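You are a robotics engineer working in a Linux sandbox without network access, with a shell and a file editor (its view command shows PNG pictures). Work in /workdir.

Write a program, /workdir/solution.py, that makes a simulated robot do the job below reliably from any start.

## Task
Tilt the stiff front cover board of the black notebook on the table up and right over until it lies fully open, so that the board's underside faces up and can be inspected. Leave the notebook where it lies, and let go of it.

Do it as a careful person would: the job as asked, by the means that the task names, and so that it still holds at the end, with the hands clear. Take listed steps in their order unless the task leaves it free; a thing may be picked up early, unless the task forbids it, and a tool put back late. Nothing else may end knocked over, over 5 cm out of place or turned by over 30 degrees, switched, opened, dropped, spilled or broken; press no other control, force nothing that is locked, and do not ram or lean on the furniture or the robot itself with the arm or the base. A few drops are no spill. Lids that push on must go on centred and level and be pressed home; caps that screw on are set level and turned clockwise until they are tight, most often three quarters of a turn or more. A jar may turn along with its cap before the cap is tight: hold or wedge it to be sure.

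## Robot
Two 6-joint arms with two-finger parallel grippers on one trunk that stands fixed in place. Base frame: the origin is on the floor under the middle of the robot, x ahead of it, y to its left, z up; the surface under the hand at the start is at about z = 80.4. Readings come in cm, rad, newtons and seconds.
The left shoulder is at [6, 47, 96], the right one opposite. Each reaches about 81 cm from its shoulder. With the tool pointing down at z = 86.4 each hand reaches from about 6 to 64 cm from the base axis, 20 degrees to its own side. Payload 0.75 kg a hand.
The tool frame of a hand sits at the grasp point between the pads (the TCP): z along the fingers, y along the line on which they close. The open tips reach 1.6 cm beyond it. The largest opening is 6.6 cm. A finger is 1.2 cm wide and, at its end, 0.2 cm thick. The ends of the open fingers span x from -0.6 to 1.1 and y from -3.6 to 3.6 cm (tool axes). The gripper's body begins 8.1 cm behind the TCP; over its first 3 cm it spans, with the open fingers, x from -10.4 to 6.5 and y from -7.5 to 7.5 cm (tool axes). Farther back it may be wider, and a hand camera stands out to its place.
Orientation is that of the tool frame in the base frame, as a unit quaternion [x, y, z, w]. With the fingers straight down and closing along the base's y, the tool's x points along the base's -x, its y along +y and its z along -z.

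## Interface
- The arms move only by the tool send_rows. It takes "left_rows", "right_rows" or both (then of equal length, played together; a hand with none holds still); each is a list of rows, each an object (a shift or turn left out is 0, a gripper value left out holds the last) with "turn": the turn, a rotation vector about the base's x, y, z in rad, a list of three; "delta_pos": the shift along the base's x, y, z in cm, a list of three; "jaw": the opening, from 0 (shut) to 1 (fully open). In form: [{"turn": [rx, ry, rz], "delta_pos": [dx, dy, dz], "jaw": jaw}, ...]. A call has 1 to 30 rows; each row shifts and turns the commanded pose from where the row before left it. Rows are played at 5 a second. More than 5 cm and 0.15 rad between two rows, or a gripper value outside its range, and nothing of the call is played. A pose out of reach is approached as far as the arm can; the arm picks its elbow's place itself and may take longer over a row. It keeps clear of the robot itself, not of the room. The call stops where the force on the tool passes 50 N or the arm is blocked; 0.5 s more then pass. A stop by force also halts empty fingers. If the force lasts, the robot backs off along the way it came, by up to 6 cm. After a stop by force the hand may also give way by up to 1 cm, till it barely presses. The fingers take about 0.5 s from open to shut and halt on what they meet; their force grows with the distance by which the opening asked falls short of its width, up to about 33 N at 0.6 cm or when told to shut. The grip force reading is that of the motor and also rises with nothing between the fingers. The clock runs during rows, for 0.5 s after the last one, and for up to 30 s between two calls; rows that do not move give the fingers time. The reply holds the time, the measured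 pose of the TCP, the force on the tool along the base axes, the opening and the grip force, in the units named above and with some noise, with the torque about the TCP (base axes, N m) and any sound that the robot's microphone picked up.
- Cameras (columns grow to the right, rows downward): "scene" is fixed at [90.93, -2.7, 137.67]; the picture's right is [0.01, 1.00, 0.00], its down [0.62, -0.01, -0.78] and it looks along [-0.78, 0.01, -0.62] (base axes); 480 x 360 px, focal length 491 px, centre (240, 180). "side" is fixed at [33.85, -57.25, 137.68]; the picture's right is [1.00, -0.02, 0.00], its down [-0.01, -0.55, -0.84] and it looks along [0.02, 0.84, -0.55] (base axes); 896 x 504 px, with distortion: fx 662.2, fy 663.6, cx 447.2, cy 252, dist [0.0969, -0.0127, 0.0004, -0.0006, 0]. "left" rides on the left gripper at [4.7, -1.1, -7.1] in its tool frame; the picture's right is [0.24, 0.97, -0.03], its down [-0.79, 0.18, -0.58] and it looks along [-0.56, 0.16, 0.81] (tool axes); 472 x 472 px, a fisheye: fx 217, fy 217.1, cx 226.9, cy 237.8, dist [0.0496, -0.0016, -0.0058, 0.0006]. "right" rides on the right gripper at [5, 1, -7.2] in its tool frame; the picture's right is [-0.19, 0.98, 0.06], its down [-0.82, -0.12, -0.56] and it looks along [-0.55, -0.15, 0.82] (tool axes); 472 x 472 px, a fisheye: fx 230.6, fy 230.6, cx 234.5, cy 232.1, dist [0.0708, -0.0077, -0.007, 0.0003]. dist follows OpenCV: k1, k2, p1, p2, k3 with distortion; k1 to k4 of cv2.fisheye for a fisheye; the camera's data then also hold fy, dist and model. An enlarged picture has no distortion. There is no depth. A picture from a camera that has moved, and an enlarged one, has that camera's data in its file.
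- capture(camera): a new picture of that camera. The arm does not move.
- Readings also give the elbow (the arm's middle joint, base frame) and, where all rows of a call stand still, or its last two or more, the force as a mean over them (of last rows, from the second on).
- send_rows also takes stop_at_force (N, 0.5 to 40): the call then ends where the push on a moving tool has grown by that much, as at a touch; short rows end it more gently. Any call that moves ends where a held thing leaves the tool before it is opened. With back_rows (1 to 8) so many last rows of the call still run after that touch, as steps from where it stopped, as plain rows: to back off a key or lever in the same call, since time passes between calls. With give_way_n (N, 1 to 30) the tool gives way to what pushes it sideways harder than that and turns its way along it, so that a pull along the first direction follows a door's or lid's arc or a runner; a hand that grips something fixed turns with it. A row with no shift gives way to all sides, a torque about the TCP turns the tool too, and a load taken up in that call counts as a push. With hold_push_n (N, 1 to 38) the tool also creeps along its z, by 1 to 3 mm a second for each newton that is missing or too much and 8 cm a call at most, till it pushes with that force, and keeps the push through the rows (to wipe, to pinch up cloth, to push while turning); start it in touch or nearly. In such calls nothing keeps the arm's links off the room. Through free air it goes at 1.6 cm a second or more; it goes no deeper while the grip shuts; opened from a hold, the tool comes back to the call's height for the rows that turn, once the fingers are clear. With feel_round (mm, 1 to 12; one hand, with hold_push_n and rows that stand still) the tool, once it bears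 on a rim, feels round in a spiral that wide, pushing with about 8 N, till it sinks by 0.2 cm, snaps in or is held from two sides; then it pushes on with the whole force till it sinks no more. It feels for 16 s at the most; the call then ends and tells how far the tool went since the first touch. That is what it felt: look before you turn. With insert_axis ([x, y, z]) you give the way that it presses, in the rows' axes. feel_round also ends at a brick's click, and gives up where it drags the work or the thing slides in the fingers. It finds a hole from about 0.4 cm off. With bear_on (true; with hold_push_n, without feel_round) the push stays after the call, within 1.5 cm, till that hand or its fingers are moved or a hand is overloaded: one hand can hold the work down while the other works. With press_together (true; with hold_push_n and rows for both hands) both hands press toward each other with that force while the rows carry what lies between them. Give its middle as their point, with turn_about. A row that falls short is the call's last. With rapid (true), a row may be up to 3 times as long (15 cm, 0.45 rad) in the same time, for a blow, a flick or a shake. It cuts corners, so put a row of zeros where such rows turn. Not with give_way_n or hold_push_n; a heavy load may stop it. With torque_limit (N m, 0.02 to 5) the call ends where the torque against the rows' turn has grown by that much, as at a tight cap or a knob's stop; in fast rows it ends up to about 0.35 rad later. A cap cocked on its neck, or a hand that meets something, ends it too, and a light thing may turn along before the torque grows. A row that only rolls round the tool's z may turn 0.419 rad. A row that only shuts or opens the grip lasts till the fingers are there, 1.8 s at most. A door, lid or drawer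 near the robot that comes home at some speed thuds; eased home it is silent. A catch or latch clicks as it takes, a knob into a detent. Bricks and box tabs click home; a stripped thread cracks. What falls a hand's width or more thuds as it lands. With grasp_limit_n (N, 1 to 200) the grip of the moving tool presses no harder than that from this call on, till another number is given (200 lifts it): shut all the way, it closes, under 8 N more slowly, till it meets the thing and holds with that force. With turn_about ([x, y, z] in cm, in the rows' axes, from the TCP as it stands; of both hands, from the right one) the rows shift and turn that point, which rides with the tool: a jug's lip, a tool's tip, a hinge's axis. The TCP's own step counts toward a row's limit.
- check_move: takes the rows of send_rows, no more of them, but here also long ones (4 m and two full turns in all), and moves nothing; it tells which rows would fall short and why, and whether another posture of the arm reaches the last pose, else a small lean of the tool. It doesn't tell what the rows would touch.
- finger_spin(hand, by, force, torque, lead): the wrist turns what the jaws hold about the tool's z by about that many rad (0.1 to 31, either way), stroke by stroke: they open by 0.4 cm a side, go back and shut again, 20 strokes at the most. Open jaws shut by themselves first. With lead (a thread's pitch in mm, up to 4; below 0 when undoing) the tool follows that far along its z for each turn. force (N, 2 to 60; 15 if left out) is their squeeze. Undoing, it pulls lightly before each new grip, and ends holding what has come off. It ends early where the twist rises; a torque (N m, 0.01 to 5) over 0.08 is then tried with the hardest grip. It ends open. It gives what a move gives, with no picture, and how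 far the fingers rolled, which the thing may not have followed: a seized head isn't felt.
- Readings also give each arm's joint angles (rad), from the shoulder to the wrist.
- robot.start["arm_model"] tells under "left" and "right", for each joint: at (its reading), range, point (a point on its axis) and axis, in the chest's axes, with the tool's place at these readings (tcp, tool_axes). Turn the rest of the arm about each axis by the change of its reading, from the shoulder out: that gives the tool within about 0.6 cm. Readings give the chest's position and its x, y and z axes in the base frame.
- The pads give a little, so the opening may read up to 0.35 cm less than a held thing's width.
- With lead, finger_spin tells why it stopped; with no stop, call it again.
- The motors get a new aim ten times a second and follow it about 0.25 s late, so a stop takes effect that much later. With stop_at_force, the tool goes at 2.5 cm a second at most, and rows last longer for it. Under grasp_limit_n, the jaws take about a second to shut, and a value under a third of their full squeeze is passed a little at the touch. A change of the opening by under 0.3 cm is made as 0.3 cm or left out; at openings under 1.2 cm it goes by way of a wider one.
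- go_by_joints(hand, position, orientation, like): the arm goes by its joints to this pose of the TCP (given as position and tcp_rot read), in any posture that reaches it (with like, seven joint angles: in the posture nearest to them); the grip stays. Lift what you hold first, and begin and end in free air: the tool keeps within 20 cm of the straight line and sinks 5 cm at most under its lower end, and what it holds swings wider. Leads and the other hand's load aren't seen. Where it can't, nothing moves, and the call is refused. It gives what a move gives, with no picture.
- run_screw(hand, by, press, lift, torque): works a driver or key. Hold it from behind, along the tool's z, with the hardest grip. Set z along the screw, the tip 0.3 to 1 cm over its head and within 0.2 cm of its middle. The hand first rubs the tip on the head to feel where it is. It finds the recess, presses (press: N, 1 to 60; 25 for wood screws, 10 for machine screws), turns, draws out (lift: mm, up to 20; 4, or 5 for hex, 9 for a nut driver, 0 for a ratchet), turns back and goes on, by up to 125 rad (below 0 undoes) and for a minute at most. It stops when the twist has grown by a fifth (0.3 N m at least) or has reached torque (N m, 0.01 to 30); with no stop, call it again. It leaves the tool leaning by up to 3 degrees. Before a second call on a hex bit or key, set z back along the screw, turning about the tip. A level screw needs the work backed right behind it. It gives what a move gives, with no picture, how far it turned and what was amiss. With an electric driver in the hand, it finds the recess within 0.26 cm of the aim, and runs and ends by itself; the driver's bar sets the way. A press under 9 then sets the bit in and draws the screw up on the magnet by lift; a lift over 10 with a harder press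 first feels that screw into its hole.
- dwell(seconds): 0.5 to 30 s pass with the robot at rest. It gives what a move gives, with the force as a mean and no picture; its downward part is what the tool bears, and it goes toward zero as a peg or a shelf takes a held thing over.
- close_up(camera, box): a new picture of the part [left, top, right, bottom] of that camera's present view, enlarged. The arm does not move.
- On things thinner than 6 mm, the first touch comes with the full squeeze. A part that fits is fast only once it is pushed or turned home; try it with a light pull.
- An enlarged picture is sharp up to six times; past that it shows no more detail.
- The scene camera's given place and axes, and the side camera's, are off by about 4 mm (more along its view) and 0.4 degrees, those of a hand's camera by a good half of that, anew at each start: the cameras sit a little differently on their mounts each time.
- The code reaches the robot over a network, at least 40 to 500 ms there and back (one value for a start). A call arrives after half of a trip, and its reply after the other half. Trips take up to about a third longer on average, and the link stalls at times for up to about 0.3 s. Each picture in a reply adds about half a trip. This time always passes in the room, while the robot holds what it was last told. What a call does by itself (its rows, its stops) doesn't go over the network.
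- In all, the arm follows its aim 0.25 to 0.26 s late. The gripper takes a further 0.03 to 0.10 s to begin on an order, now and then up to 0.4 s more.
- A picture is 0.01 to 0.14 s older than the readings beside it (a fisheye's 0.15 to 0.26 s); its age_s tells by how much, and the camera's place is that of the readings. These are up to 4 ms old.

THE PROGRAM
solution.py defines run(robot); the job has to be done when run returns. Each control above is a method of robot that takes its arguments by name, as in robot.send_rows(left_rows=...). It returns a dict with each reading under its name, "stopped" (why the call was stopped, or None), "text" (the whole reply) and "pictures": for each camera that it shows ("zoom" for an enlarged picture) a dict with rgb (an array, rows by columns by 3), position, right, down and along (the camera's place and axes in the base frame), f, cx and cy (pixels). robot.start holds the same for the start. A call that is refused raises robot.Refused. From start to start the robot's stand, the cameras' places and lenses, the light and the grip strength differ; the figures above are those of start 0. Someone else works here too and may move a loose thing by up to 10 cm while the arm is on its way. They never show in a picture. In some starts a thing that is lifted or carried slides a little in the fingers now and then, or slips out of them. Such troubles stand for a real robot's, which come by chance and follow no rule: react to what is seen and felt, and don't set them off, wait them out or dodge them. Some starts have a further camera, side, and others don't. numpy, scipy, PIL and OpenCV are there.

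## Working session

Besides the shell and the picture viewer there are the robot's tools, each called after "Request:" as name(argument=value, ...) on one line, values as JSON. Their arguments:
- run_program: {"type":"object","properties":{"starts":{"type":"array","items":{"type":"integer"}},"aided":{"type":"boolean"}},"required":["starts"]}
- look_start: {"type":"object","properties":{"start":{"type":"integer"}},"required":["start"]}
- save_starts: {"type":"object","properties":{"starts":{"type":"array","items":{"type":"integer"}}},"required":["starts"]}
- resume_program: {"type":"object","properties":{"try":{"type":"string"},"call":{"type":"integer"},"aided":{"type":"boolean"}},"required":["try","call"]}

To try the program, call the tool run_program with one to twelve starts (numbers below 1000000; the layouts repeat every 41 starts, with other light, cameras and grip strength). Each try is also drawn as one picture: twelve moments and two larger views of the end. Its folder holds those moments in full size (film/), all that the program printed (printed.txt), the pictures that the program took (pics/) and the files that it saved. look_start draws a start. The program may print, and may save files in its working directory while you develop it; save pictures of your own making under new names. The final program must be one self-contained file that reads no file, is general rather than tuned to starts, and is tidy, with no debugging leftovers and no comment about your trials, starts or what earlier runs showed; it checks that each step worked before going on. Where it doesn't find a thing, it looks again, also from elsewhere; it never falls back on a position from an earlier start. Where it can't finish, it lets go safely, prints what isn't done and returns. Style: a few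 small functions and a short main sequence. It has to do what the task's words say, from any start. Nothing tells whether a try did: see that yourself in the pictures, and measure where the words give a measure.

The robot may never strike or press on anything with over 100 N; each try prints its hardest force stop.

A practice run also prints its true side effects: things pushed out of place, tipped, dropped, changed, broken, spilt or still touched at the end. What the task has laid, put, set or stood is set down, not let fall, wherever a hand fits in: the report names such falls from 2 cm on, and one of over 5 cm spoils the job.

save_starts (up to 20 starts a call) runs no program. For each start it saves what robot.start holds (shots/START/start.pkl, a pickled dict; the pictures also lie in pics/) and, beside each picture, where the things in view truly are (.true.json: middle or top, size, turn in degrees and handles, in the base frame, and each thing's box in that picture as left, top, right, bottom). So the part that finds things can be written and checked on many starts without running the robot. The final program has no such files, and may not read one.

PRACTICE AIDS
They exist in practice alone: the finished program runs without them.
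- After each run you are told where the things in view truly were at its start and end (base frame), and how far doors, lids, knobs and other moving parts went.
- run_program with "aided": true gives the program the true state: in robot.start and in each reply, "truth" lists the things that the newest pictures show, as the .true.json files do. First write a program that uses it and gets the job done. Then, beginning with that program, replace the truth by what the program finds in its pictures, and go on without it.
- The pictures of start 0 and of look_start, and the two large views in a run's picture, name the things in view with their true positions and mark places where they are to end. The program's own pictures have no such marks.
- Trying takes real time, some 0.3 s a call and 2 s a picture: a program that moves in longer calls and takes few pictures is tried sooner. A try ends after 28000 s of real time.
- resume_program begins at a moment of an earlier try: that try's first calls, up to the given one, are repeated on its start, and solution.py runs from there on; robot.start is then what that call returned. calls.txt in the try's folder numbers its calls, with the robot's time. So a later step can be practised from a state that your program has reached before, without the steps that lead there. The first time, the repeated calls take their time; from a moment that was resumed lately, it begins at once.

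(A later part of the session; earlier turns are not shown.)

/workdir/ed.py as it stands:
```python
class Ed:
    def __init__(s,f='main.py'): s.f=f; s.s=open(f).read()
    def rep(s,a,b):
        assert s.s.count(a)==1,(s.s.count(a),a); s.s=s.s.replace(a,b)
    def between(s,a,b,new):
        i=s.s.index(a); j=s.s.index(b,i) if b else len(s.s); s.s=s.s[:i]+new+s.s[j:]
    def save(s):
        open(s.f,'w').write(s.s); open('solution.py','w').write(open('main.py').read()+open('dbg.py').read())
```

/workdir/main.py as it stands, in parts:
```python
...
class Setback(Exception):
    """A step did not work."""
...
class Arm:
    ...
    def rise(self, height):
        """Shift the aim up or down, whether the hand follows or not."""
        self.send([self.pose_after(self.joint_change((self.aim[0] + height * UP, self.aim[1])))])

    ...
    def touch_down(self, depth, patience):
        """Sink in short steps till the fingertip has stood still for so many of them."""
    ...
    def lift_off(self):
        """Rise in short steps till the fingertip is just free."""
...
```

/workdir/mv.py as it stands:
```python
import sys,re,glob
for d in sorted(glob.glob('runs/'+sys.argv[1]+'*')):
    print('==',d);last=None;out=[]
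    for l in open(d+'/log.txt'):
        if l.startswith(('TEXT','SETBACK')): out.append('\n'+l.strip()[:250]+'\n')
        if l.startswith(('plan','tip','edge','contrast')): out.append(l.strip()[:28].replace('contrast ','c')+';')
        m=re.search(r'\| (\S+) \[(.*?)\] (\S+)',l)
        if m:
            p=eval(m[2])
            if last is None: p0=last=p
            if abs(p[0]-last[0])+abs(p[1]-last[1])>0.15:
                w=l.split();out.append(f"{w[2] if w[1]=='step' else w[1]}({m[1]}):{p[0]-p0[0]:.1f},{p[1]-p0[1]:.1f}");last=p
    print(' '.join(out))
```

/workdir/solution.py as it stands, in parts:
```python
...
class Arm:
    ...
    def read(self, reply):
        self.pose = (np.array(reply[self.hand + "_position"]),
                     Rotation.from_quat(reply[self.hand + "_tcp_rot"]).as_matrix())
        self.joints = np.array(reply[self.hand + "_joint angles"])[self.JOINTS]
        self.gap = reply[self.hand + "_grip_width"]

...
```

Request:
resume_program(try="031_start4121", call=73, aided=true)

```text
start 4121: the program ran to its end; ended at 99 s after 0 calls; force stops 1, the hardest at 50 N; side effects: notebook cover is still touched; picture: runs/034_start4121/film.png
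truly, at the start (base frame, cm): notebook cover middle [33.5, -0.7, 73.8], turned to -0.0 degrees (shut 0.0, open 180.0); jewelry box lid middle [49.5, -29.4, 79.0], turned to -0.0 degrees (shut 0.0, open 102.0); red bangle middle [53.4, 17.8, 73.2], turned 89.0 degrees; jewelry box middle [49.5, -29.4, 75.5], turned 124.0 degrees; notebook middle [33.5, -0.7, 73.2], turned 179.0 degrees; gray sock middle [70.2, -1.4, 73.4], its own corners (two of the hem, then the upper outer ends) [[83.7, -13.7, 73.7], [73.7, 5.7, 73.4], [53.8, 6.4, 73.5], [53.8, -0.3, 73.7]], the middle of its top edge [75.5, -4.1, 72.9], 100% lying open
truly, at the end (base frame, cm): notebook cover middle [47.7, -1.6, 74.0], turned to 176.6 degrees (shut 0.0, open 180.0); red bangle middle [53.4, 17.8, 73.2], turned 89.0 degrees; notebook middle [33.4, -1.7, 73.2], turned -180.0 degrees; gray sock middle [70.2, -1.4, 73.3], its own corners (two of the hem, then the upper outer ends) [[83.8, -13.5, 73.7], [73.7, 5.7, 73.2], [53.8, 6.5, 73.1], [53.8, -0.2, 73.5]], the middle of its top edge [75.5, -4.1, 72.9], 100% lying open; jewelry box lid middle [49.5, -29.4, 79.0], turned to -0.0 degrees (shut 0.0, open 102.0); jewelry box middle [49.5, -29.4, 75.5], turned 124.0 degrees
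truly, parts that move: notebook cover turns from 0 (shut) to 180 (open) degrees: -0 at the start, -0 to 176.6 on the way, 176.6 at the end; jewelry box lid turns from 0 (shut) to 102 (open) degrees: -0 at the start, -0 to -0 on the way, -0 at the end
99.3 [46.13, 5.53, 76.32] [0.0, 0.8, 2.4] 6.51 stopped in row 1 (left hand): the force on the tool passed its limit at 50 N (the readings are from after the stop); the commanded pose is now the measured one
[('notebook cover', 176.6), ('red bangle', None), ('notebook', None), ('gray sock', None), ('jewelry box lid', -0.0), ('jewelry box', None)]
```

```bash
cd /workdir && cp final_v1.py solution.py; cat > ld.py <<'EOF'
import sys,glob,re
for n in sys.argv[1:]:
  for d in sorted(glob.glob(f'runs/{n}_*')):
    try: L=open(d+'/log.txt').read().split('\n')
    except OSError: continue
    idx=[i for i,l in enumerate(L) if l.startswith('contrast 1') and not l.startswith('contrast 180')]
    if not idx: continue
    out=[]
    for l in L[idx[-1]-1:]:
        m=re.match(r'[\d.]+ (shift|step) (.*?)gap ([\d.]+) F \[(.*?)\] \| (\S+)',l)
        if not m: continue
        F=[float(v) for v in m[4].split()]; f=sum(v*v for v in F)**.5
        z=m[2].replace(']','').split()[-1]
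        out.append(f"{'S' if m[1]=='step' else ''}{z}/{float(m[5]):.0f}/{f:.0f}N" if m[5]!='None' else z)
    print(d[5:],' '.join(out[:-3]))
EOF
python ld.py 026 027 028 029 032
```

```text
026_start1 S-0.11/158/14N S-0.11/162/11N 76.73/166/14N 76.43/168/15N 76.19/170/15N 75.87/172/15N 75.61/174/15N 75.44/175/20N 75.43/175/24N 75.41/176/29N 75.4/176/34N 75.37/176/39N 75.36/176/33N 75.37/176/16N 75.39/176/8N 75.41/176/3N 75.41/176/4N 75.43/176/8N 75.42/176/17N 75.46/177/18N 75.53/176/18N 75.91/173/19N S0.07/174/15N S-0.15/180/17N S-0.01/180/16N
026_start125 S0.29/155/6N S0.46/160/27N 83.07/160/5N 83.06/160/4N 83.04/162/14N 83.03/162/10N 82.99/162/19N 82.96/162/7N 82.96/162/20N 82.99/162/24N 83.22/160/21N 83.42/158/21N S1.93/180/27N S0.97/180/27N S0.61/180/5N
026_start166 S0.36/165/8N S0.03/180/25N 82.56/180/12N 82.55/180/8N 82.54/180/8N 82.59/180/12N 82.58/180/8N 82.58/180/11N 82.58/180/15N 82.58/180/17N 82.89/180/21N 83.28/180/20N S-0.06/180/26N S-0.17/180/24N S-0.03/180/28N
026_start43 S0.35/180/14N S0.37/180/29N 82.81/180/11N 82.8/180/5N 82.79/180/9N 82.81/180/16N 82.86/180/14N 82.93/180/12N 83.06/180/9N 83.06/180/8N 83.07/180/16N 83.54/180/31N S-0.08/180/30N S-0.08/180/30N S-0.03/180/29N
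026_start8 S-0.23/156/30N S-0.07/161/31N 84.85/163/21N 84.5/166/30N 84.45/166/5N 83.79/171/25N 83.7/171/12N 83.36/174/17N 83.19/175/14N 82.8/178/16N 82.79/178/20N 82.78/178/26N 82.76/178/33N 82.73/178/17N 82.73/178/18N 82.73/178/24N 82.73/178/22N 82.73/178/7N 82.74/178/13N 82.75/178/9N 82.78/178/12N 82.8/178/16N 82.8/178/14N 82.8/178/8N 82.88/178/7N 82.87/178/9N 83.33/175/15N S-0.16/177/23N S-0.66/180/21N S-0.25/180/35N
026_start9 S0.21/149/32N S-0.75/163/37N 86.48/164/35N 86.49/164/31N 86.48/164/29N 86.52/163/20N 86.56/163/3N 86.56/163/3N 86.53/163/5N 86.52/164/5N 86.45/164/8N 86.41/164/8N 86.72/162/10N 87.14/159/13N S-0.4/165/35N S-0.11/164/34N S0.13/180/34N
027_start39 S-0.11/163/21N S-0.16/168/21N 88.11/169/10N 87.83/171/8N 87.49/173/12N 87.23/175/9N 87.11/176/5N 86.95/177/8N 86.94/177/8N 87./177/10N 87.01/177/11N 87./177/12N 87./177/13N 87./177/9N 87./177/9N 87./177/6N 87.01/177/3N 87.02/177/5N 87.02/177/6N 87.01/178/3N 87.06/178/4N 87.07/178/10N 87.05/178/14N 87.06/178/18N 87.2/178/10N 87.42/176/9N S-0.37/179/17N S-0.58/179/25N S-0.37/179/24N
027_start42 S-0.22/152/15N S0.07/154/15N 77.09/158/14N 76.71/162/14N 76.46/165/13N 76.16/168/14N 75.87/170/15N 75.53/173/14N 75.48/173/17N 75.47/173/26N 75.44/173/31N 75.41/173/39N 75.41/173/37N 75.41/173/27N 75.43/173/10N 75.44/173/6N 75.46/173/7N 75.46/174/11N 75.48/174/18N 75.47/174/17N 75.88/171/17N S0.07/172/15N S-0.18/177/17N S0.16/180/16N
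027_start43 S0.8/180/6N S-0.02/180/31N 82.23/180/28N 82.18/180/22N 82.19/180/3N 82.18/180/4N 82.18/180/10N 82.2/180/6N 82.21/180/6N 82.33/180/7N 82.48/180/11N 83.04/180/25N S0.41/180/28N S0.07/180/27N S0.06/180/28N
028_start166 S-0.2/167/19N S-0.18/173/9N 82.54/180/11N 82.57/180/9N 82.56/180/5N 82.55/180/3N 82.55/180/17N 82.55/180/6N 82.55/180/23N 82.69/180/12N 83.14/180/14N S0.88/180/26N S0.54/180/27N S0.23/180/29N
028_start207 S0.32/161/6N S0.3/167/28N 82.88/167/24N 82.86/168/21N 82.79/168/22N 82.78/169/8N 82.76/169/24N 82.75/169/10N 82.75/169/13N 82.79/169/18N 83.13/166/24N S1.96/180/28N S0.96/180/28N S0.57/180/26N
028_start248 S0.5/160/18N S0.06/168/32N 82.3/168/28N 82.3/168/14N 82.3/168/9N 82.3/168/13N 82.29/168/15N 82.29/168/6N 82.29/168/22N 82.37/168/28N 82.5/166/19N 82.69/164/10N S-0.05/171/29N S-0.02/180/29N S-0.03/180/30N
029_start1 S-0.21/159/15N S0.08/161/15N 77.02/164/12N 76.61/167/14N 76.32/170/14N 76.06/172/13N 75.73/174/15N 75.41/176/14N 75.39/177/18N 75.39/177/24N 75.4/177/28N 75.41/177/38N 75.39/177/27N 75.4/177/19N 75.42/177/5N 75.44/177/2N 75.45/177/9N 75.46/177/14N 75.45/178/17N 75.46/178/17N 75.79/176/17N S0.15/175/18N S0.1/180/17N S0.15/180/18N
029_start125 S1.24/180/5N S-0.32/180/30N 82.26/180/30N 82.25/180/20N 82.24/180/7N 82.21/180/15N 82.2/180/6N 82.2/180/12N 82.22/180/14N 82.49/180/28N 82.8/180/24N S1.6/180/28N S-0.62/180/12N S1.26/180/30N
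029_start8 S-0.24/153/20N S-0.06/158/28N 85.07/158/11N 84.62/162/17N 84.31/165/17N 83.97/167/21N 83.71/169/21N 83.32/172/29N 83.18/173/13N 83.07/174/8N 82.75/176/9N 82.76/176/7N 82.76/176/16N 82.74/177/25N 82.72/177/34N 82.72/177/16N 82.72/177/28N 82.73/177/24N 82.73/177/19N 82.74/177/14N 82.75/177/2N 82.76/177/7N 82.77/177/5N 82.8/177/8N 82.8/177/9N 82.81/178/7N 82.8/178/9N 83.21/174/16N S0.01/176/2N S-0.6/180/32N S-0.52/180/28N
032_start4111 S-0.55/170/31N S-0.46/180/34N 86.17/180/21N 86.15/180/29N 86.06/180/15N 86.1/180/8N 86.07/180/9N 86.03/180/8N 85.98/180/7N 85.99/180/11N 86.33/180/9N 86.66/180/9N S-0.23/180/33N S-0.18/180/32N S0.07/180/33N
032_start4121 S-0.27/156/18N S0.05/158/9N 78.57/158/11N 78.73/157/13N 78.81/157/11N 78.85/156/16N 78.85/156/7N 78.82/157/3N 78.77/157/7N 78.69/158/7N 78.62/158/13N 78.69/158/16N 78.81/156/12N 79.22/153/16N S0.06/154/20N S0.03/180/21N S-0.04/180/21N
```

```bash
cd /workdir && cat > ld2.py <<'EOF'
import sys,glob,re
import numpy as np
free=[];rows=[]
for d in sorted(glob.glob('runs/0[123]*_*')):
    try: L=open(d+'/log.txt').read().split('\n')
    except OSError: continue
    prev=None;seq=[];seqs=[]
    for l in L:
        m=re.match(r'[\d.]+ shift \[(.*?)\] gap ([\d.]+) F \[(.*?)\] \| (\S+)',l)
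        if not m:
            if seq: seqs.append(seq)
            seq=[];continue
        seq.append((float(m[1].split()[2]),[float(v) for v in m[3].split()],m[4]))
    for s in seqs:
        z=np.array([a[0] for a in s]);F=np.array([a[1] for a in s])
        f=[F[i,2] for i in range(1,len(z)-1) if z[i-1]-z[i]>0.18 and z[i]-z[i+1]>0.18]
        free+=f
        k=F[:,2].argmax()
        if k>=2 and int(d[5:8])>=21: rows.append(f"{d[5:]:14s} {s[k][2]:6s} "+' '.join(f"{z[i-1]-z[i]:.2f}/{F[i,2]:.0f}" for i in range(max(1,k-5),k+1)))
print(len(free),np.percentile(free,[0,5,50,95,99,100]))
print('\n'.join(rows[-70:]))
EOF
python ld2.py
```

```text
167 [ 2.     3.53   5.8    9.17  10.468 10.9  ]
022_start7     -0.0   0.22/11 0.05/21 0.05/27
022_start7     174.5  0.04/12 0.01/16 0.02/21 0.04/24
022_start8     -0.0   0.31/6 0.25/8 0.03/13 -0.01/17
022_start8     179.0  0.13/4 0.46/6 0.01/7 0.03/10 0.01/11 0.01/13
022_start9     -0.0   0.32/6 0.35/6 0.13/8 0.02/11
022_start9     162.1  -0.01/-5 0.12/-4 0.01/-3
023_start17    -0.0   0.29/8 0.17/14 0.04/21 0.02/26
023_start17    174.4  0.22/6 0.25/7 0.01/11 0.04/17 0.02/19 0.03/24
023_start43    179.9  0.04/-4 0.02/-4 -0.02/-0
024_start125   -0.0   0.22/4 0.42/5 0.36/6 0.06/10 0.05/13
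024_start125   176.9  -0.02/-8 0.02/-4 0.02/-1
024_start166   -0.0   0.33/7 0.07/14 0.05/19
024_start2     -0.0   0.30/7 0.31/8 0.02/9
024_start2     171.6  0.00/-3 0.01/0 0.01/1
024_start207   -0.0   0.42/5 0.22/7 0.07/11 0.02/14
024_start207   176.2  0.01/-4 0.02/-2 0.02/-1
024_start248   -0.0   0.33/7 0.16/12 0.06/19 0.04/24
024_start289   -0.0   0.08/12 0.01/13
024_start289   175.0  0.04/-5 0.01/-6 0.00/-4
024_start37    -0.0   0.33/10 0.14/16 0.03/22 0.03/28
024_start37    171.1  0.03/17 0.02/20 0.02/22
024_start84    -0.0   0.32/7 0.34/7 0.29/7 0.05/11 0.06/14
024_start84    179.9  0.06/-2 0.02/-1 0.03/0
025_start1     171.2  0.31/8 0.01/12 0.01/17 -0.01/20 0.02/26
025_start125   -0.0   0.29/4 0.29/5 0.26/5 0.23/10 0.00/12 0.05/15
025_start125   173.9  0.01/-6 0.03/-5 0.03/-4
025_start166   -0.0   0.23/5 0.24/6 0.15/10 0.07/14 0.05/16
025_start166   179.8  0.07/-7 0.07/-5 0.01/-1
025_start248   -0.0   0.33/8 0.07/10 0.07/12
025_start248   173.2  -0.01/-6 0.01/-4 0.01/-3
025_start43    -0.0   0.41/2 0.23/6 0.12/6 0.08/8
025_start43    179.9  0.00/-4 0.02/-4 0.11/-2 -0.22/1
025_start8     -0.0   0.35/6 0.11/8 0.04/12
025_start8     175.7  0.16/4 0.44/8 0.01/8 0.02/10 0.02/13 -0.03/16
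026_start1     175.6  0.26/8 0.17/11 0.01/15 0.02/20 0.01/23 0.03/27
026_start125   -0.0   0.32/5 0.24/5 0.35/6 0.18/10 0.05/13 0.03/16
026_start125   161.7  0.01/-3 0.02/-3 0.01/1
026_start166   -0.0   0.28/6 0.33/6 0.13/11 0.04/12 0.04/16
026_start166   179.9  0.01/-5 0.01/-3 -0.05/1
026_start43    -0.0   0.31/5 0.44/4 0.15/5 0.08/8 0.02/9
026_start43    179.9  0.01/-2 0.01/-2 -0.02/0
026_start8     -0.0   0.29/6 0.26/6 0.02/10 0.07/16
026_start8     177.7  0.17/5 0.39/5 0.01/8 0.01/9 0.02/11 0.03/12
026_start9     -0.0   0.35/5 0.23/6 0.02/10 0.02/12
026_start9     163.1  -0.01/-7 0.01/-4 -0.04/-4 -0.04/-0
027_start166   -0.0   0.12/1 -0.06/4
027_start39    -0.0   0.25/6 0.29/6 -0.02/11 0.05/14
027_start39    176.7  0.12/5 0.16/6 0.01/7 -0.06/9 -0.01/10 0.01/12
027_start42    -0.0   0.26/11 0.34/10 0.28/12 0.05/21 0.03/29
027_start42    173.4  0.29/7 0.34/7 0.05/11 0.01/17 0.03/21 0.03/26
027_start43    -0.0   0.42/6 0.32/7 0.19/6 0.11/9 0.08/9
027_start43    179.9  0.05/-6 -0.01/-2 0.01/-0
028_start166   -0.0   0.22/4 0.47/6 0.23/6 0.26/7 0.01/11
028_start166   179.9  -0.03/-6 0.01/-3 0.01/-2
028_start207   -0.0   0.49/8 0.23/7 0.12/9 0.05/12
028_start207   168.8  0.02/-6 0.07/-6 0.01/-2
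028_start248   -0.0   0.43/7 0.05/11 0.00/11
028_start248   168.3  0.00/-4 0.00/-4 0.00/-2
029_start1     -0.0   0.02/24 0.04/28
029_start1     176.8  0.33/7 0.32/8 0.02/10 0.00/15 -0.01/19 -0.01/26
029_start125   -0.0   0.38/7 0.35/7 0.15/5 0.19/5 0.02/8 0.02/12
029_start125   -0.0   0.35/4 0.43/7
029_start125   179.9  0.01/-6 0.01/-3 0.03/-3
029_start8     -0.0   0.33/6 0.25/6 0.21/11 0.03/14 0.01/19
029_start8     -0.0   0.30/6 0.24/6 0.18/9 0.04/15 0.06/20
029_start8     176.6  0.11/4 0.32/7 -0.01/6 0.00/9 0.02/12 0.02/15
032_start4111  -0.0   0.20/6 0.35/6 0.20/9 0.02/12 0.03/16
032_start4111  179.9  0.02/-7 0.09/-4 -0.04/-3
032_start4121  -0.0   0.31/8 0.09/14 0.03/21
032_start4121  156.5  -0.16/3 -0.08/4 -0.04/6
```

```bash
cd /workdir && python - <<'EOF'
from ed import Ed
e=Ed()
e.rep("""        self.gap = reply[self.hand + "_grip_width"]
""","""        self.gap, self.upward_force = reply[self.hand + "_grip_width"], reply[self.hand + "_wrist_force"][2]
""")
e.between("    def touch_down(", "    def lift_off(", '''    def touch_down(self, depth):
        """Sink in short steps till the fingertip stands still and bears; the joints' slack alone doesn't bear."""
        stalls = 0
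        for _ in range(int(depth / 0.3)):
            height = self.pose[0][2]
            self.rise(-0.3)
            stalls = stalls + 1 if height - self.pose[0][2] < 0.13 and self.upward_force > 7 else 0
            if stalls == 2 or self.upward_force > 20:
                return
        raise Setback("the fingertip did not meet the table")

''')
e.rep("arm.touch_down(3.0, patience=2)","arm.touch_down(5)")
e.rep("swing.arm.touch_down(5.0, patience=4)","swing.arm.touch_down(9)")
e.rep("for _ in range(20):\n            self.rise(0.35)","for _ in range(25):\n            self.rise(0.35)")
e.save()
EOF
python -c "import solution"
```

```text
(no output)
```

Request:
run_program(starts=[4121,4111,43,125,9,207], aided=true)

```text
start 4121: the program ran to its end; ended at 123 s after 92 calls; force stops 0; side effects: none; picture: runs/035_start4121/film.png
truly, at the start (base frame, cm): notebook cover middle [33.5, -0.7, 73.8], turned to -0.0 degrees (shut 0.0, open 180.0); jewelry box lid middle [49.5, -29.4, 79.0], turned to -0.0 degrees (shut 0.0, open 102.0); red bangle middle [53.4, 17.8, 73.2], turned 89.0 degrees; jewelry box middle [49.5, -29.4, 75.5], turned 124.0 degrees; notebook middle [33.5, -0.7, 73.2], turned 179.0 degrees; gray sock middle [70.2, -1.4, 73.4], its own corners (two of the hem, then the upper outer ends) [[83.7, -13.7, 73.7], [73.7, 5.7, 73.4], [53.8, 6.4, 73.5], [53.8, -0.3, 73.7]], the middle of its top edge [75.5, -4.1, 72.9], 100% lying open
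truly, at the end (base frame, cm): notebook cover middle [47.2, -1.2, 73.6], turned to 179.6 degrees (shut 0.0, open 180.0); jewelry box lid middle [49.5, -29.4, 79.0], turned to -0.0 degrees (shut 0.0, open 102.0); jewelry box middle [49.5, -29.4, 75.5], turned 124.0 degrees; red bangle middle [53.4, 17.8, 73.2], turned 89.0 degrees
truly, parts that move: notebook cover turns from 0 (shut) to 180 (open) degrees: -0 at the start, -0 to 179.6 on the way, 179.6 at the end; jewelry box lid turns from 0 (shut) to 102 (open) degrees: -0 at the start, -0 to -0 on the way, -0 at the end
The cover lies fully open.

start 4111: the program ran to its end; ended at 163 s after 109 calls; force stops 0; side effects: none; picture: runs/035_start4111/film.png
truly, at the start (base frame, cm): notebook cover middle [42.9, -7.2, 82.0], turned to -0.0 degrees (shut 0.0, open 180.0); notebook middle [42.9, -7.2, 81.3], turned 173.0 degrees; jewelry box lid middle [55.7, -40.4, 87.7], turned to -0.0 degrees (shut 0.0, open 102.0); right table drawer middle [46.0, -9.7, 69.3], slid to 3.15 (shut 0.0, open 34.2); jewelry box middle [55.7, -40.4, 83.8], turned 45.0 degrees; red bangle middle [67.0, 10.8, 81.3], turned 83.0 degrees
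truly, at the end (base frame, cm): notebook cover middle [59.9, -11.1, 81.8], turned to 179.9 degrees (shut 0.0, open 180.0); jewelry box lid middle [55.7, -40.4, 87.7], turned to -0.0 degrees (shut 0.0, open 102.0); notebook middle [42.8, -9.5, 81.3], turned 175.0 degrees; jewelry box middle [55.7, -40.4, 83.8], turned 45.0 degrees
truly, parts that move: notebook cover turns from 0 (shut) to 180 (open) degrees: -0 at the start, -0 to 179.9 on the way, 179.9 at the end; jewelry box lid turns from 0 (shut) to 102 (open) degrees: -0 at the start, -0 to -0 on the way, -0 at the end; right table drawer slides from 0 (shut) to 342 (open) mm: 31.5 at the start, 31.5 to 31.5 on the way, 31.5 at the end
The cover lies fully open.

start 43: the program ran to its end; ended at 169 s after 108 calls; force stops 0; side effects: none; picture: runs/035_start43/film.png
truly, at the start (base frame, cm): notebook cover middle [40.4, 67.4, 77.7], turned to -0.0 degrees (shut 0.0, open 180.0); jewelry box lid middle [56.4, 37.2, 83.0], turned to -0.0 degrees (shut 0.0, open 102.0); jewelry box middle [56.5, 37.2, 79.3], turned 65.0 degrees; notebook middle [40.4, 67.4, 77.0], turned -179.0 degrees
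truly, at the end (base frame, cm): notebook cover middle [56.5, 64.9, 77.5], turned to 179.9 degrees (shut 0.0, open 180.0); jewelry box lid middle [56.4, 37.2, 83.0], turned to -0.0 degrees (shut 0.0, open 102.0); jewelry box middle [56.5, 37.2, 79.3], turned 65.0 degrees
truly, parts that move: notebook cover turns from 0 (shut) to 180 (open) degrees: -0 at the start, -0 to 179.9 on the way, 179.9 at the end; jewelry box lid turns from 0 (shut) to 102 (open) degrees: -0 at the start, -0 to -0 on the way, -0 at the end; right table drawer slides from 0 (shut) to 320 (open) mm: 0 at the start, 0 to 0 on the way, 0 at the end
The cover lies fully open.

start 125: the program ran to its end; ended at 156 s after 109 calls; force stops 0; side effects: none; picture: runs/035_start125/film.png
truly, at the start (base frame, cm): notebook cover middle [40.4, 67.4, 77.7], turned to -0.0 degrees (shut 0.0, open 180.0); jewelry box lid middle [56.4, 37.2, 83.0], turned to -0.0 degrees (shut 0.0, open 102.0); jewelry box middle [56.4, 37.2, 79.3], turned 65.0 degrees; notebook middle [40.4, 67.4, 77.0], turned -179.0 degrees
truly, at the end (base frame, cm): notebook cover middle [55.8, 66.3, 77.5], turned to 179.9 degrees (shut 0.0, open 180.0); jewelry box lid middle [56.4, 37.2, 83.0], turned to -0.0 degrees (shut 0.0, open 102.0); jewelry box middle [56.4, 37.2, 79.3], turned 65.0 degrees
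truly, parts that move: notebook cover turns from 0 (shut) to 180 (open) degrees: -0 at the start, -0 to 179.9 on the way, 179.9 at the end; jewelry box lid turns from 0 (shut) to 102 (open) degrees: -0 at the start, -0 to -0 on the way, -0 at the end
The cover lies fully open.

start 9: the program ran to its end; ended at 133 s after 107 calls; force stops 0; side effects: none; picture: runs/035_start9/film.png
truly, at the start (base frame, cm): notebook cover middle [41.8, -8.3, 83.1], turned to -0.0 degrees (shut 0.0, open 180.0); notebook middle [41.8, -8.3, 82.4], turned 174.0 degrees; red bangle middle [66.1, 10.2, 82.5], turned 84.0 degrees; jewelry box lid middle [54.9, -40.0, 89.0], turned to -0.0 degrees (shut 0.0, open 102.0); jewelry box middle [54.9, -40.0, 85.0], turned 50.0 degrees
truly, at the end (base frame, cm): notebook cover middle [56.9, -10.4, 82.9], turned to 179.3 degrees (shut 0.0, open 180.0); jewelry box lid middle [54.9, -40.0, 89.0], turned to -0.0 degrees (shut 0.0, open 102.0); notebook middle [41.2, -9.1, 82.4], turned 175.0 degrees; jewelry box middle [54.9, -40.0, 85.0], turned 50.0 degrees
truly, parts that move: notebook cover turns from 0 (shut) to 180 (open) degrees: -0 at the start, -0 to 179.3 on the way, 179.3 at the end; jewelry box lid turns from 0 (shut) to 102 (open) degrees: -0 at the start, -0 to -0 on the way, -0 at the end; right table drawer slides from 0 (shut) to 347 (open) mm: -0 at the start, -0 to -0 on the way, -0 at the end
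The cover lies fully open.

start 207: the program ran to its end; ended at 156 s after 115 calls; force stops 0; side effects: none; picture: runs/035_start207/film.png
truly, at the start (base frame, cm): notebook cover middle [40.4, 67.4, 77.7], turned to -0.0 degrees (shut 0.0, open 180.0); jewelry box lid middle [56.4, 37.2, 83.0], turned to -0.0 degrees (shut 0.0, open 102.0); jewelry box middle [56.5, 37.2, 79.3], turned 65.0 degrees; notebook middle [40.4, 67.4, 77.0], turned -179.0 degrees
truly, at the end (base frame, cm): notebook cover middle [56.1, 66.4, 77.5], turned to 179.9 degrees (shut 0.0, open 180.0); jewelry box lid middle [56.4, 37.2, 83.0], turned to -0.0 degrees (shut 0.0, open 102.0); jewelry box middle [56.5, 37.2, 79.3], turned 65.0 degrees
truly, parts that move: notebook cover turns from 0 (shut) to 180 (open) degrees: -0 at the start, -0 to 179.9 on the way, 179.9 at the end; jewelry box lid turns from 0 (shut) to 102 (open) degrees: -0 at the start, -0 to -0 on the way, -0 at the end
The cover lies fully open.
```

```bash
cd /workdir && python ld.py 035 | cut -c1-520; python ld2.py | grep ^035; grep -h -E "^(TEXT|SETB|tip)" runs/035_*/log.txt | cut -c1-200; python mv.py 035
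```

```text
035_start125 S0.12/157/7N S0.05/163/23N 82.72/164/18N 82.71/164/7N 82.7/165/7N 82.67/166/9N 82.66/166/3N 82.58/168/13N 82.58/168/17N 82.58/168/22N 82.53/170/6N 82.11/173/23N 81.82/175/18N 81.48/178/22N 81.2/180/19N 80.93/180/17N 80.89/180/20N 80.85/180/29N 80.78/180/35N 80.8/180/29N 80.8/180/18N 80.82/180/9N 80.83/180/4N 80.86/180/9N 80.87/180/18N 80.89/180/25N 80.91/180/13N 80.88/180/29N 81.08/180/30N 81.23/178/16N S1.15/173/28N S0.46/180/27N S0.28/180/28N
035_start207 S0.15/161/9N S0.28/165/32N 82.87/165/25N 82.86/165/15N 82.7/167/22N 82.7/167/10N 82.68/168/8N 82.67/168/6N 82.66/169/10N 82.61/169/21N 82.35/171/24N 82.23/173/6N 82.13/174/9N 81.7/177/10N 81.27/180/24N 80.98/180/24N 80.83/180/11N 80.78/180/30N 80.77/180/25N 80.78/180/31N 80.79/180/22N 80.79/180/11N 80.8/180/1N 80.81/180/16N 80.84/180/24N 80.85/180/28N 80.86/180/28N 80.95/180/28N 81.23/179/30N S1.96/180/29N S0.96/180/26N S0.7/180/21N
035_start4111 S-1.27/173/36N S-0./170/35N 86.55/171/35N 86.28/173/34N 86.3/173/24N 86.38/172/18N 86.28/173/26N 86.32/173/20N 86.35/172/11N 86.37/172/8N 86.49/172/3N 86.53/171/12N 86.56/171/20N 86.24/173/23N 85.93/175/18N 85.93/175/5N 85.78/176/7N 85.17/180/23N 85./180/24N 85.06/180/11N 85.06/180/22N 85.07/180/26N 85.07/180/22N 85.06/180/18N 85.06/180/11N 85.06/180/9N 85.08/180/6N 85.08/180/11N 85.09/180/13N 85.1/180/20N 85.1/180/28N 85.09/180/14N 85.11/180/32N 85.13/180/16N 85.16/180/9N 85.76/178/27N S0.39/180/31N 
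035_start4121 S-0.2/156/18N S0.04/158/18N 78.37/160/17N 78.11/162/17N 77.86/164/18N 77.57/167/17N 77.25/169/18N 77.01/171/18N 76.63/173/18N 76.33/175/16N 76.31/175/30N 76.3/176/32N 76.3/176/30N 76.3/176/24N 76.29/176/17N 76.29/176/9N 76.29/176/7N 76.31/176/16N 76.3/176/22N 76.28/176/21N 76.57/174/22N 76.94/172/20N S0.13/172/16N S-0.61/180/22N S-0.35/180/21N
035_start43 S0.68/180/6N S0.39/180/32N 82.66/180/30N 82.64/180/10N 82.63/180/18N 82.48/180/22N 82.46/180/11N 82.42/180/6N 82.41/180/4N 82.36/180/9N 82.33/180/7N 82.3/180/6N 81.89/180/12N 81.49/180/20N 81.29/180/16N 80.94/180/15N 80.81/180/18N 80.78/180/28N 80.77/180/22N 80.77/180/14N 80.78/180/8N 80.8/180/12N 80.85/180/18N 80.85/180/17N 80.85/180/24N 80.85/180/28N 80.88/180/29N 80.89/180/31N 80.97/180/13N 81.26/180/11N S2.33/180/29N S1.27/180/6N S0.51/180/30N
035_start9 S-0.59/156/26N S-0.15/158/36N 87.29/159/27N 87.35/158/29N 87.31/159/28N 87.27/159/26N 87.27/159/22N 87.31/159/17N 87.3/159/1N 87.27/160/9N 87.18/160/14N 87.13/161/11N 87.15/161/6N 86.79/163/5N 86.47/166/5N 86.17/168/4N 85.59/172/14N 85.39/174/9N 85.25/175/12N 85.25/175/9N 85.24/175/12N 85.21/175/20N 85.21/175/8N 85.21/175/19N 85.2/175/15N 85.2/175/12N 85.22/175/9N 85.22/175/17N 85.24/175/32N 85.22/176/28N 85.23/176/32N 85.23/176/21N 85.26/176/22N 85.25/176/18N 85.38/175/14N 85.71/172/13N S-0.06/175/35N S
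035_start125   -0.0   0.19/5 0.36/5 0.26/6 0.14/8 0.06/9 0.02/11
035_start125   179.9  0.34/5 0.28/5 0.27/6 0.04/7 0.04/12 0.07/14
035_start207   -0.0   0.57/7 0.22/6 0.14/11 0.01/12 0.06/15
035_start207   179.9  0.43/5 0.43/7 0.29/7 0.15/6 0.05/11 0.01/12
035_start4111  -0.0   0.37/6 0.20/4 0.22/8 0.02/11 0.03/16
035_start4111  179.9  0.15/4 0.61/6 0.17/8 -0.06/6 0.00/11 -0.01/12
035_start4121  -0.0   0.33/10 0.11/14 0.03/22
035_start4121  175.5  0.32/7 0.24/8 0.38/8 0.30/8 0.02/16 0.01/18
035_start43    -0.0   0.37/5 0.35/6 0.08/10 0.02/10
035_start43    179.9  0.40/6 0.20/6 0.35/5 0.13/7 0.03/12 0.01/12
035_start9     -0.0   0.33/4 0.33/6 0.22/6 0.02/9 0.02/13
035_start9     175.1  0.58/6 0.20/5 0.14/6 0.00/6 0.01/8 0.03/10
tip [ 0.21 -0.2  -0.27]
tip [ 0.14 -0.15  0.03]
tip [ 0.05 -0.05 -0.1 ]
tip [ 0.15 -0.13  0.13]
tip [ 0.03 -0.03 -0.18]
tip [ 0.34 -0.36 -0.13]
== runs/035_start125
plan left 1 1.39 0 [0.7  0.7; tip [ 0.21 -0.2  -0.27]; edge -0.02; deg28(24.8):0.1,-0.3 c48 3.8; deg120(114.7):0.0,-0.4 deg160(156.9):-0.1,-1.0 c160 4.31; shift(172.9):-0.3,-1.1 deg166(172.8):-0.5,-1.3 c180 3.39; c180 0.0; c180 0.0; c180 3.23;
== runs/035_start207
plan left 1 1.45 0 [0.7  0.7; tip [ 0.14 -0.15  0.03]; edge -0.04; deg28(25.4):0.0,-0.4 c48 4.3; deg160(160.8):0.0,-0.9 c160 4.31; shift(169.4):-0.1,-1.0 shift(179.8):-0.2,-1.1 c180 3.37; c180 0.0; c180 0.0; c180 4.2;
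== runs/035_start4111
plan left 1 0.84 0 [0.7  0.7; tip [ 0.05 -0.05 -0.1 ]; edge -0.06; deg28(24.9):-0.1,-1.3 deg32(25.6):0.2,-1.5 deg36(31.6):0.3,-1.6 deg48(45.0):0.4,-1.7 c48 3.52; deg160(172.6):-0.1,-1.5 c160 3.91; deg166(170.1):0.0,-1.6 shift(172.4):-0.1,-1.7 shift(172.2):0.0,-1.8 shift(173.1):-0.1,-1.9 shift(176.1):0.0,-2.0 shift(179.9):-0.1,-1.9 deg166(179.9):-0.1,-2.1 c180 2.92; c180 3.52; c180 0.0; c180 3.08;
== runs/035_start4121
plan left 1 0.25 0 [0.7  0.7; tip [ 0.15 -0.13  0.13]; edge -0.04; bes-0.3,0.7(-0.0):0.0,-0.2 deg28(26.1):-0.1,-0.6 c48 4.39; c160 4.33; shift(159.9):-0.1,-0.8 deg166(171.9):-0.5,-1.0 deg166(179.6):-0.6,-0.7 c180 3.05; c180 2.14; c180 4.06; c180 3.72;
== runs/035_start43
plan left 1 1.34 0 [0.7  0.7; tip [ 0.03 -0.03 -0.18]; edge -0.04; bes-0.05,0.7(-0.0):0.0,-0.2 deg28(25.3):0.4,-1.6 deg32(32.0):0.6,-1.9 deg40(37.3):0.7,-2.0 deg48(43.9):0.8,-2.1 c48 3.93; deg120(126.0):0.6,-2.3 deg160(179.9):0.1,-2.7 c160 4.21; c180 3.27; c180 0.0; c180 0.0; c180 4.03;
== runs/035_start9
plan left 1 0.86 0 [0.7  0.7; tip [ 0.34 -0.36 -0.13]; edge -0.02; deg28(26.0):-0.1,-0.1 c48 3.56; deg160(156.1):-0.3,-0.2 c160 4.69; deg166(158.2):-0.6,-0.3 shift(159.1):-0.6,-0.5 shift(174.9):-0.5,-0.6 deg166(174.6):-0.6,-0.5 c180 4.14; c180 3.68; c180 0.0; c180 3.11;
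```

```bash
cd /workdir && cp main.py solution.py && cp main.py final_v2.py && python -c "import solution" && awk 'length>120' solution.py | wc -l && diff final_v1.py solution.py
```

```text
0
101c101
<         self.gap = reply[self.hand + "_grip_width"]
---
>         self.gap, self.upward_force = reply[self.hand + "_grip_width"], reply[self.hand + "_wrist_force"][2]
190,191c190,191
<     def touch_down(self, depth, patience):
<         """Sink in short steps till the fingertip has stood still for so many of them."""
---
>     def touch_down(self, depth):
>         """Sink in short steps till the fingertip stands still and bears; the joints' slack alone doesn't bear."""
193c193
<         for _ in range(int(depth / 0.3) + patience):
---
>         for _ in range(int(depth / 0.3)):
196,197c196,197
<             stalls = stalls + 1 if height - self.pose[0][2] < 0.13 else 0
<             if stalls == patience:
---
>             stalls = stalls + 1 if height - self.pose[0][2] < 0.13 and self.upward_force > 7 else 0
>             if stalls == 2 or self.upward_force > 20:
204c204
<         for _ in range(20):
---
>         for _ in range(25):
598c598
<     arm.touch_down(3.0, patience=2)
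---
>     arm.touch_down(5)
627c627
<     swing.arm.touch_down(5.0, patience=4)
---
>     swing.arm.touch_down(9)
```

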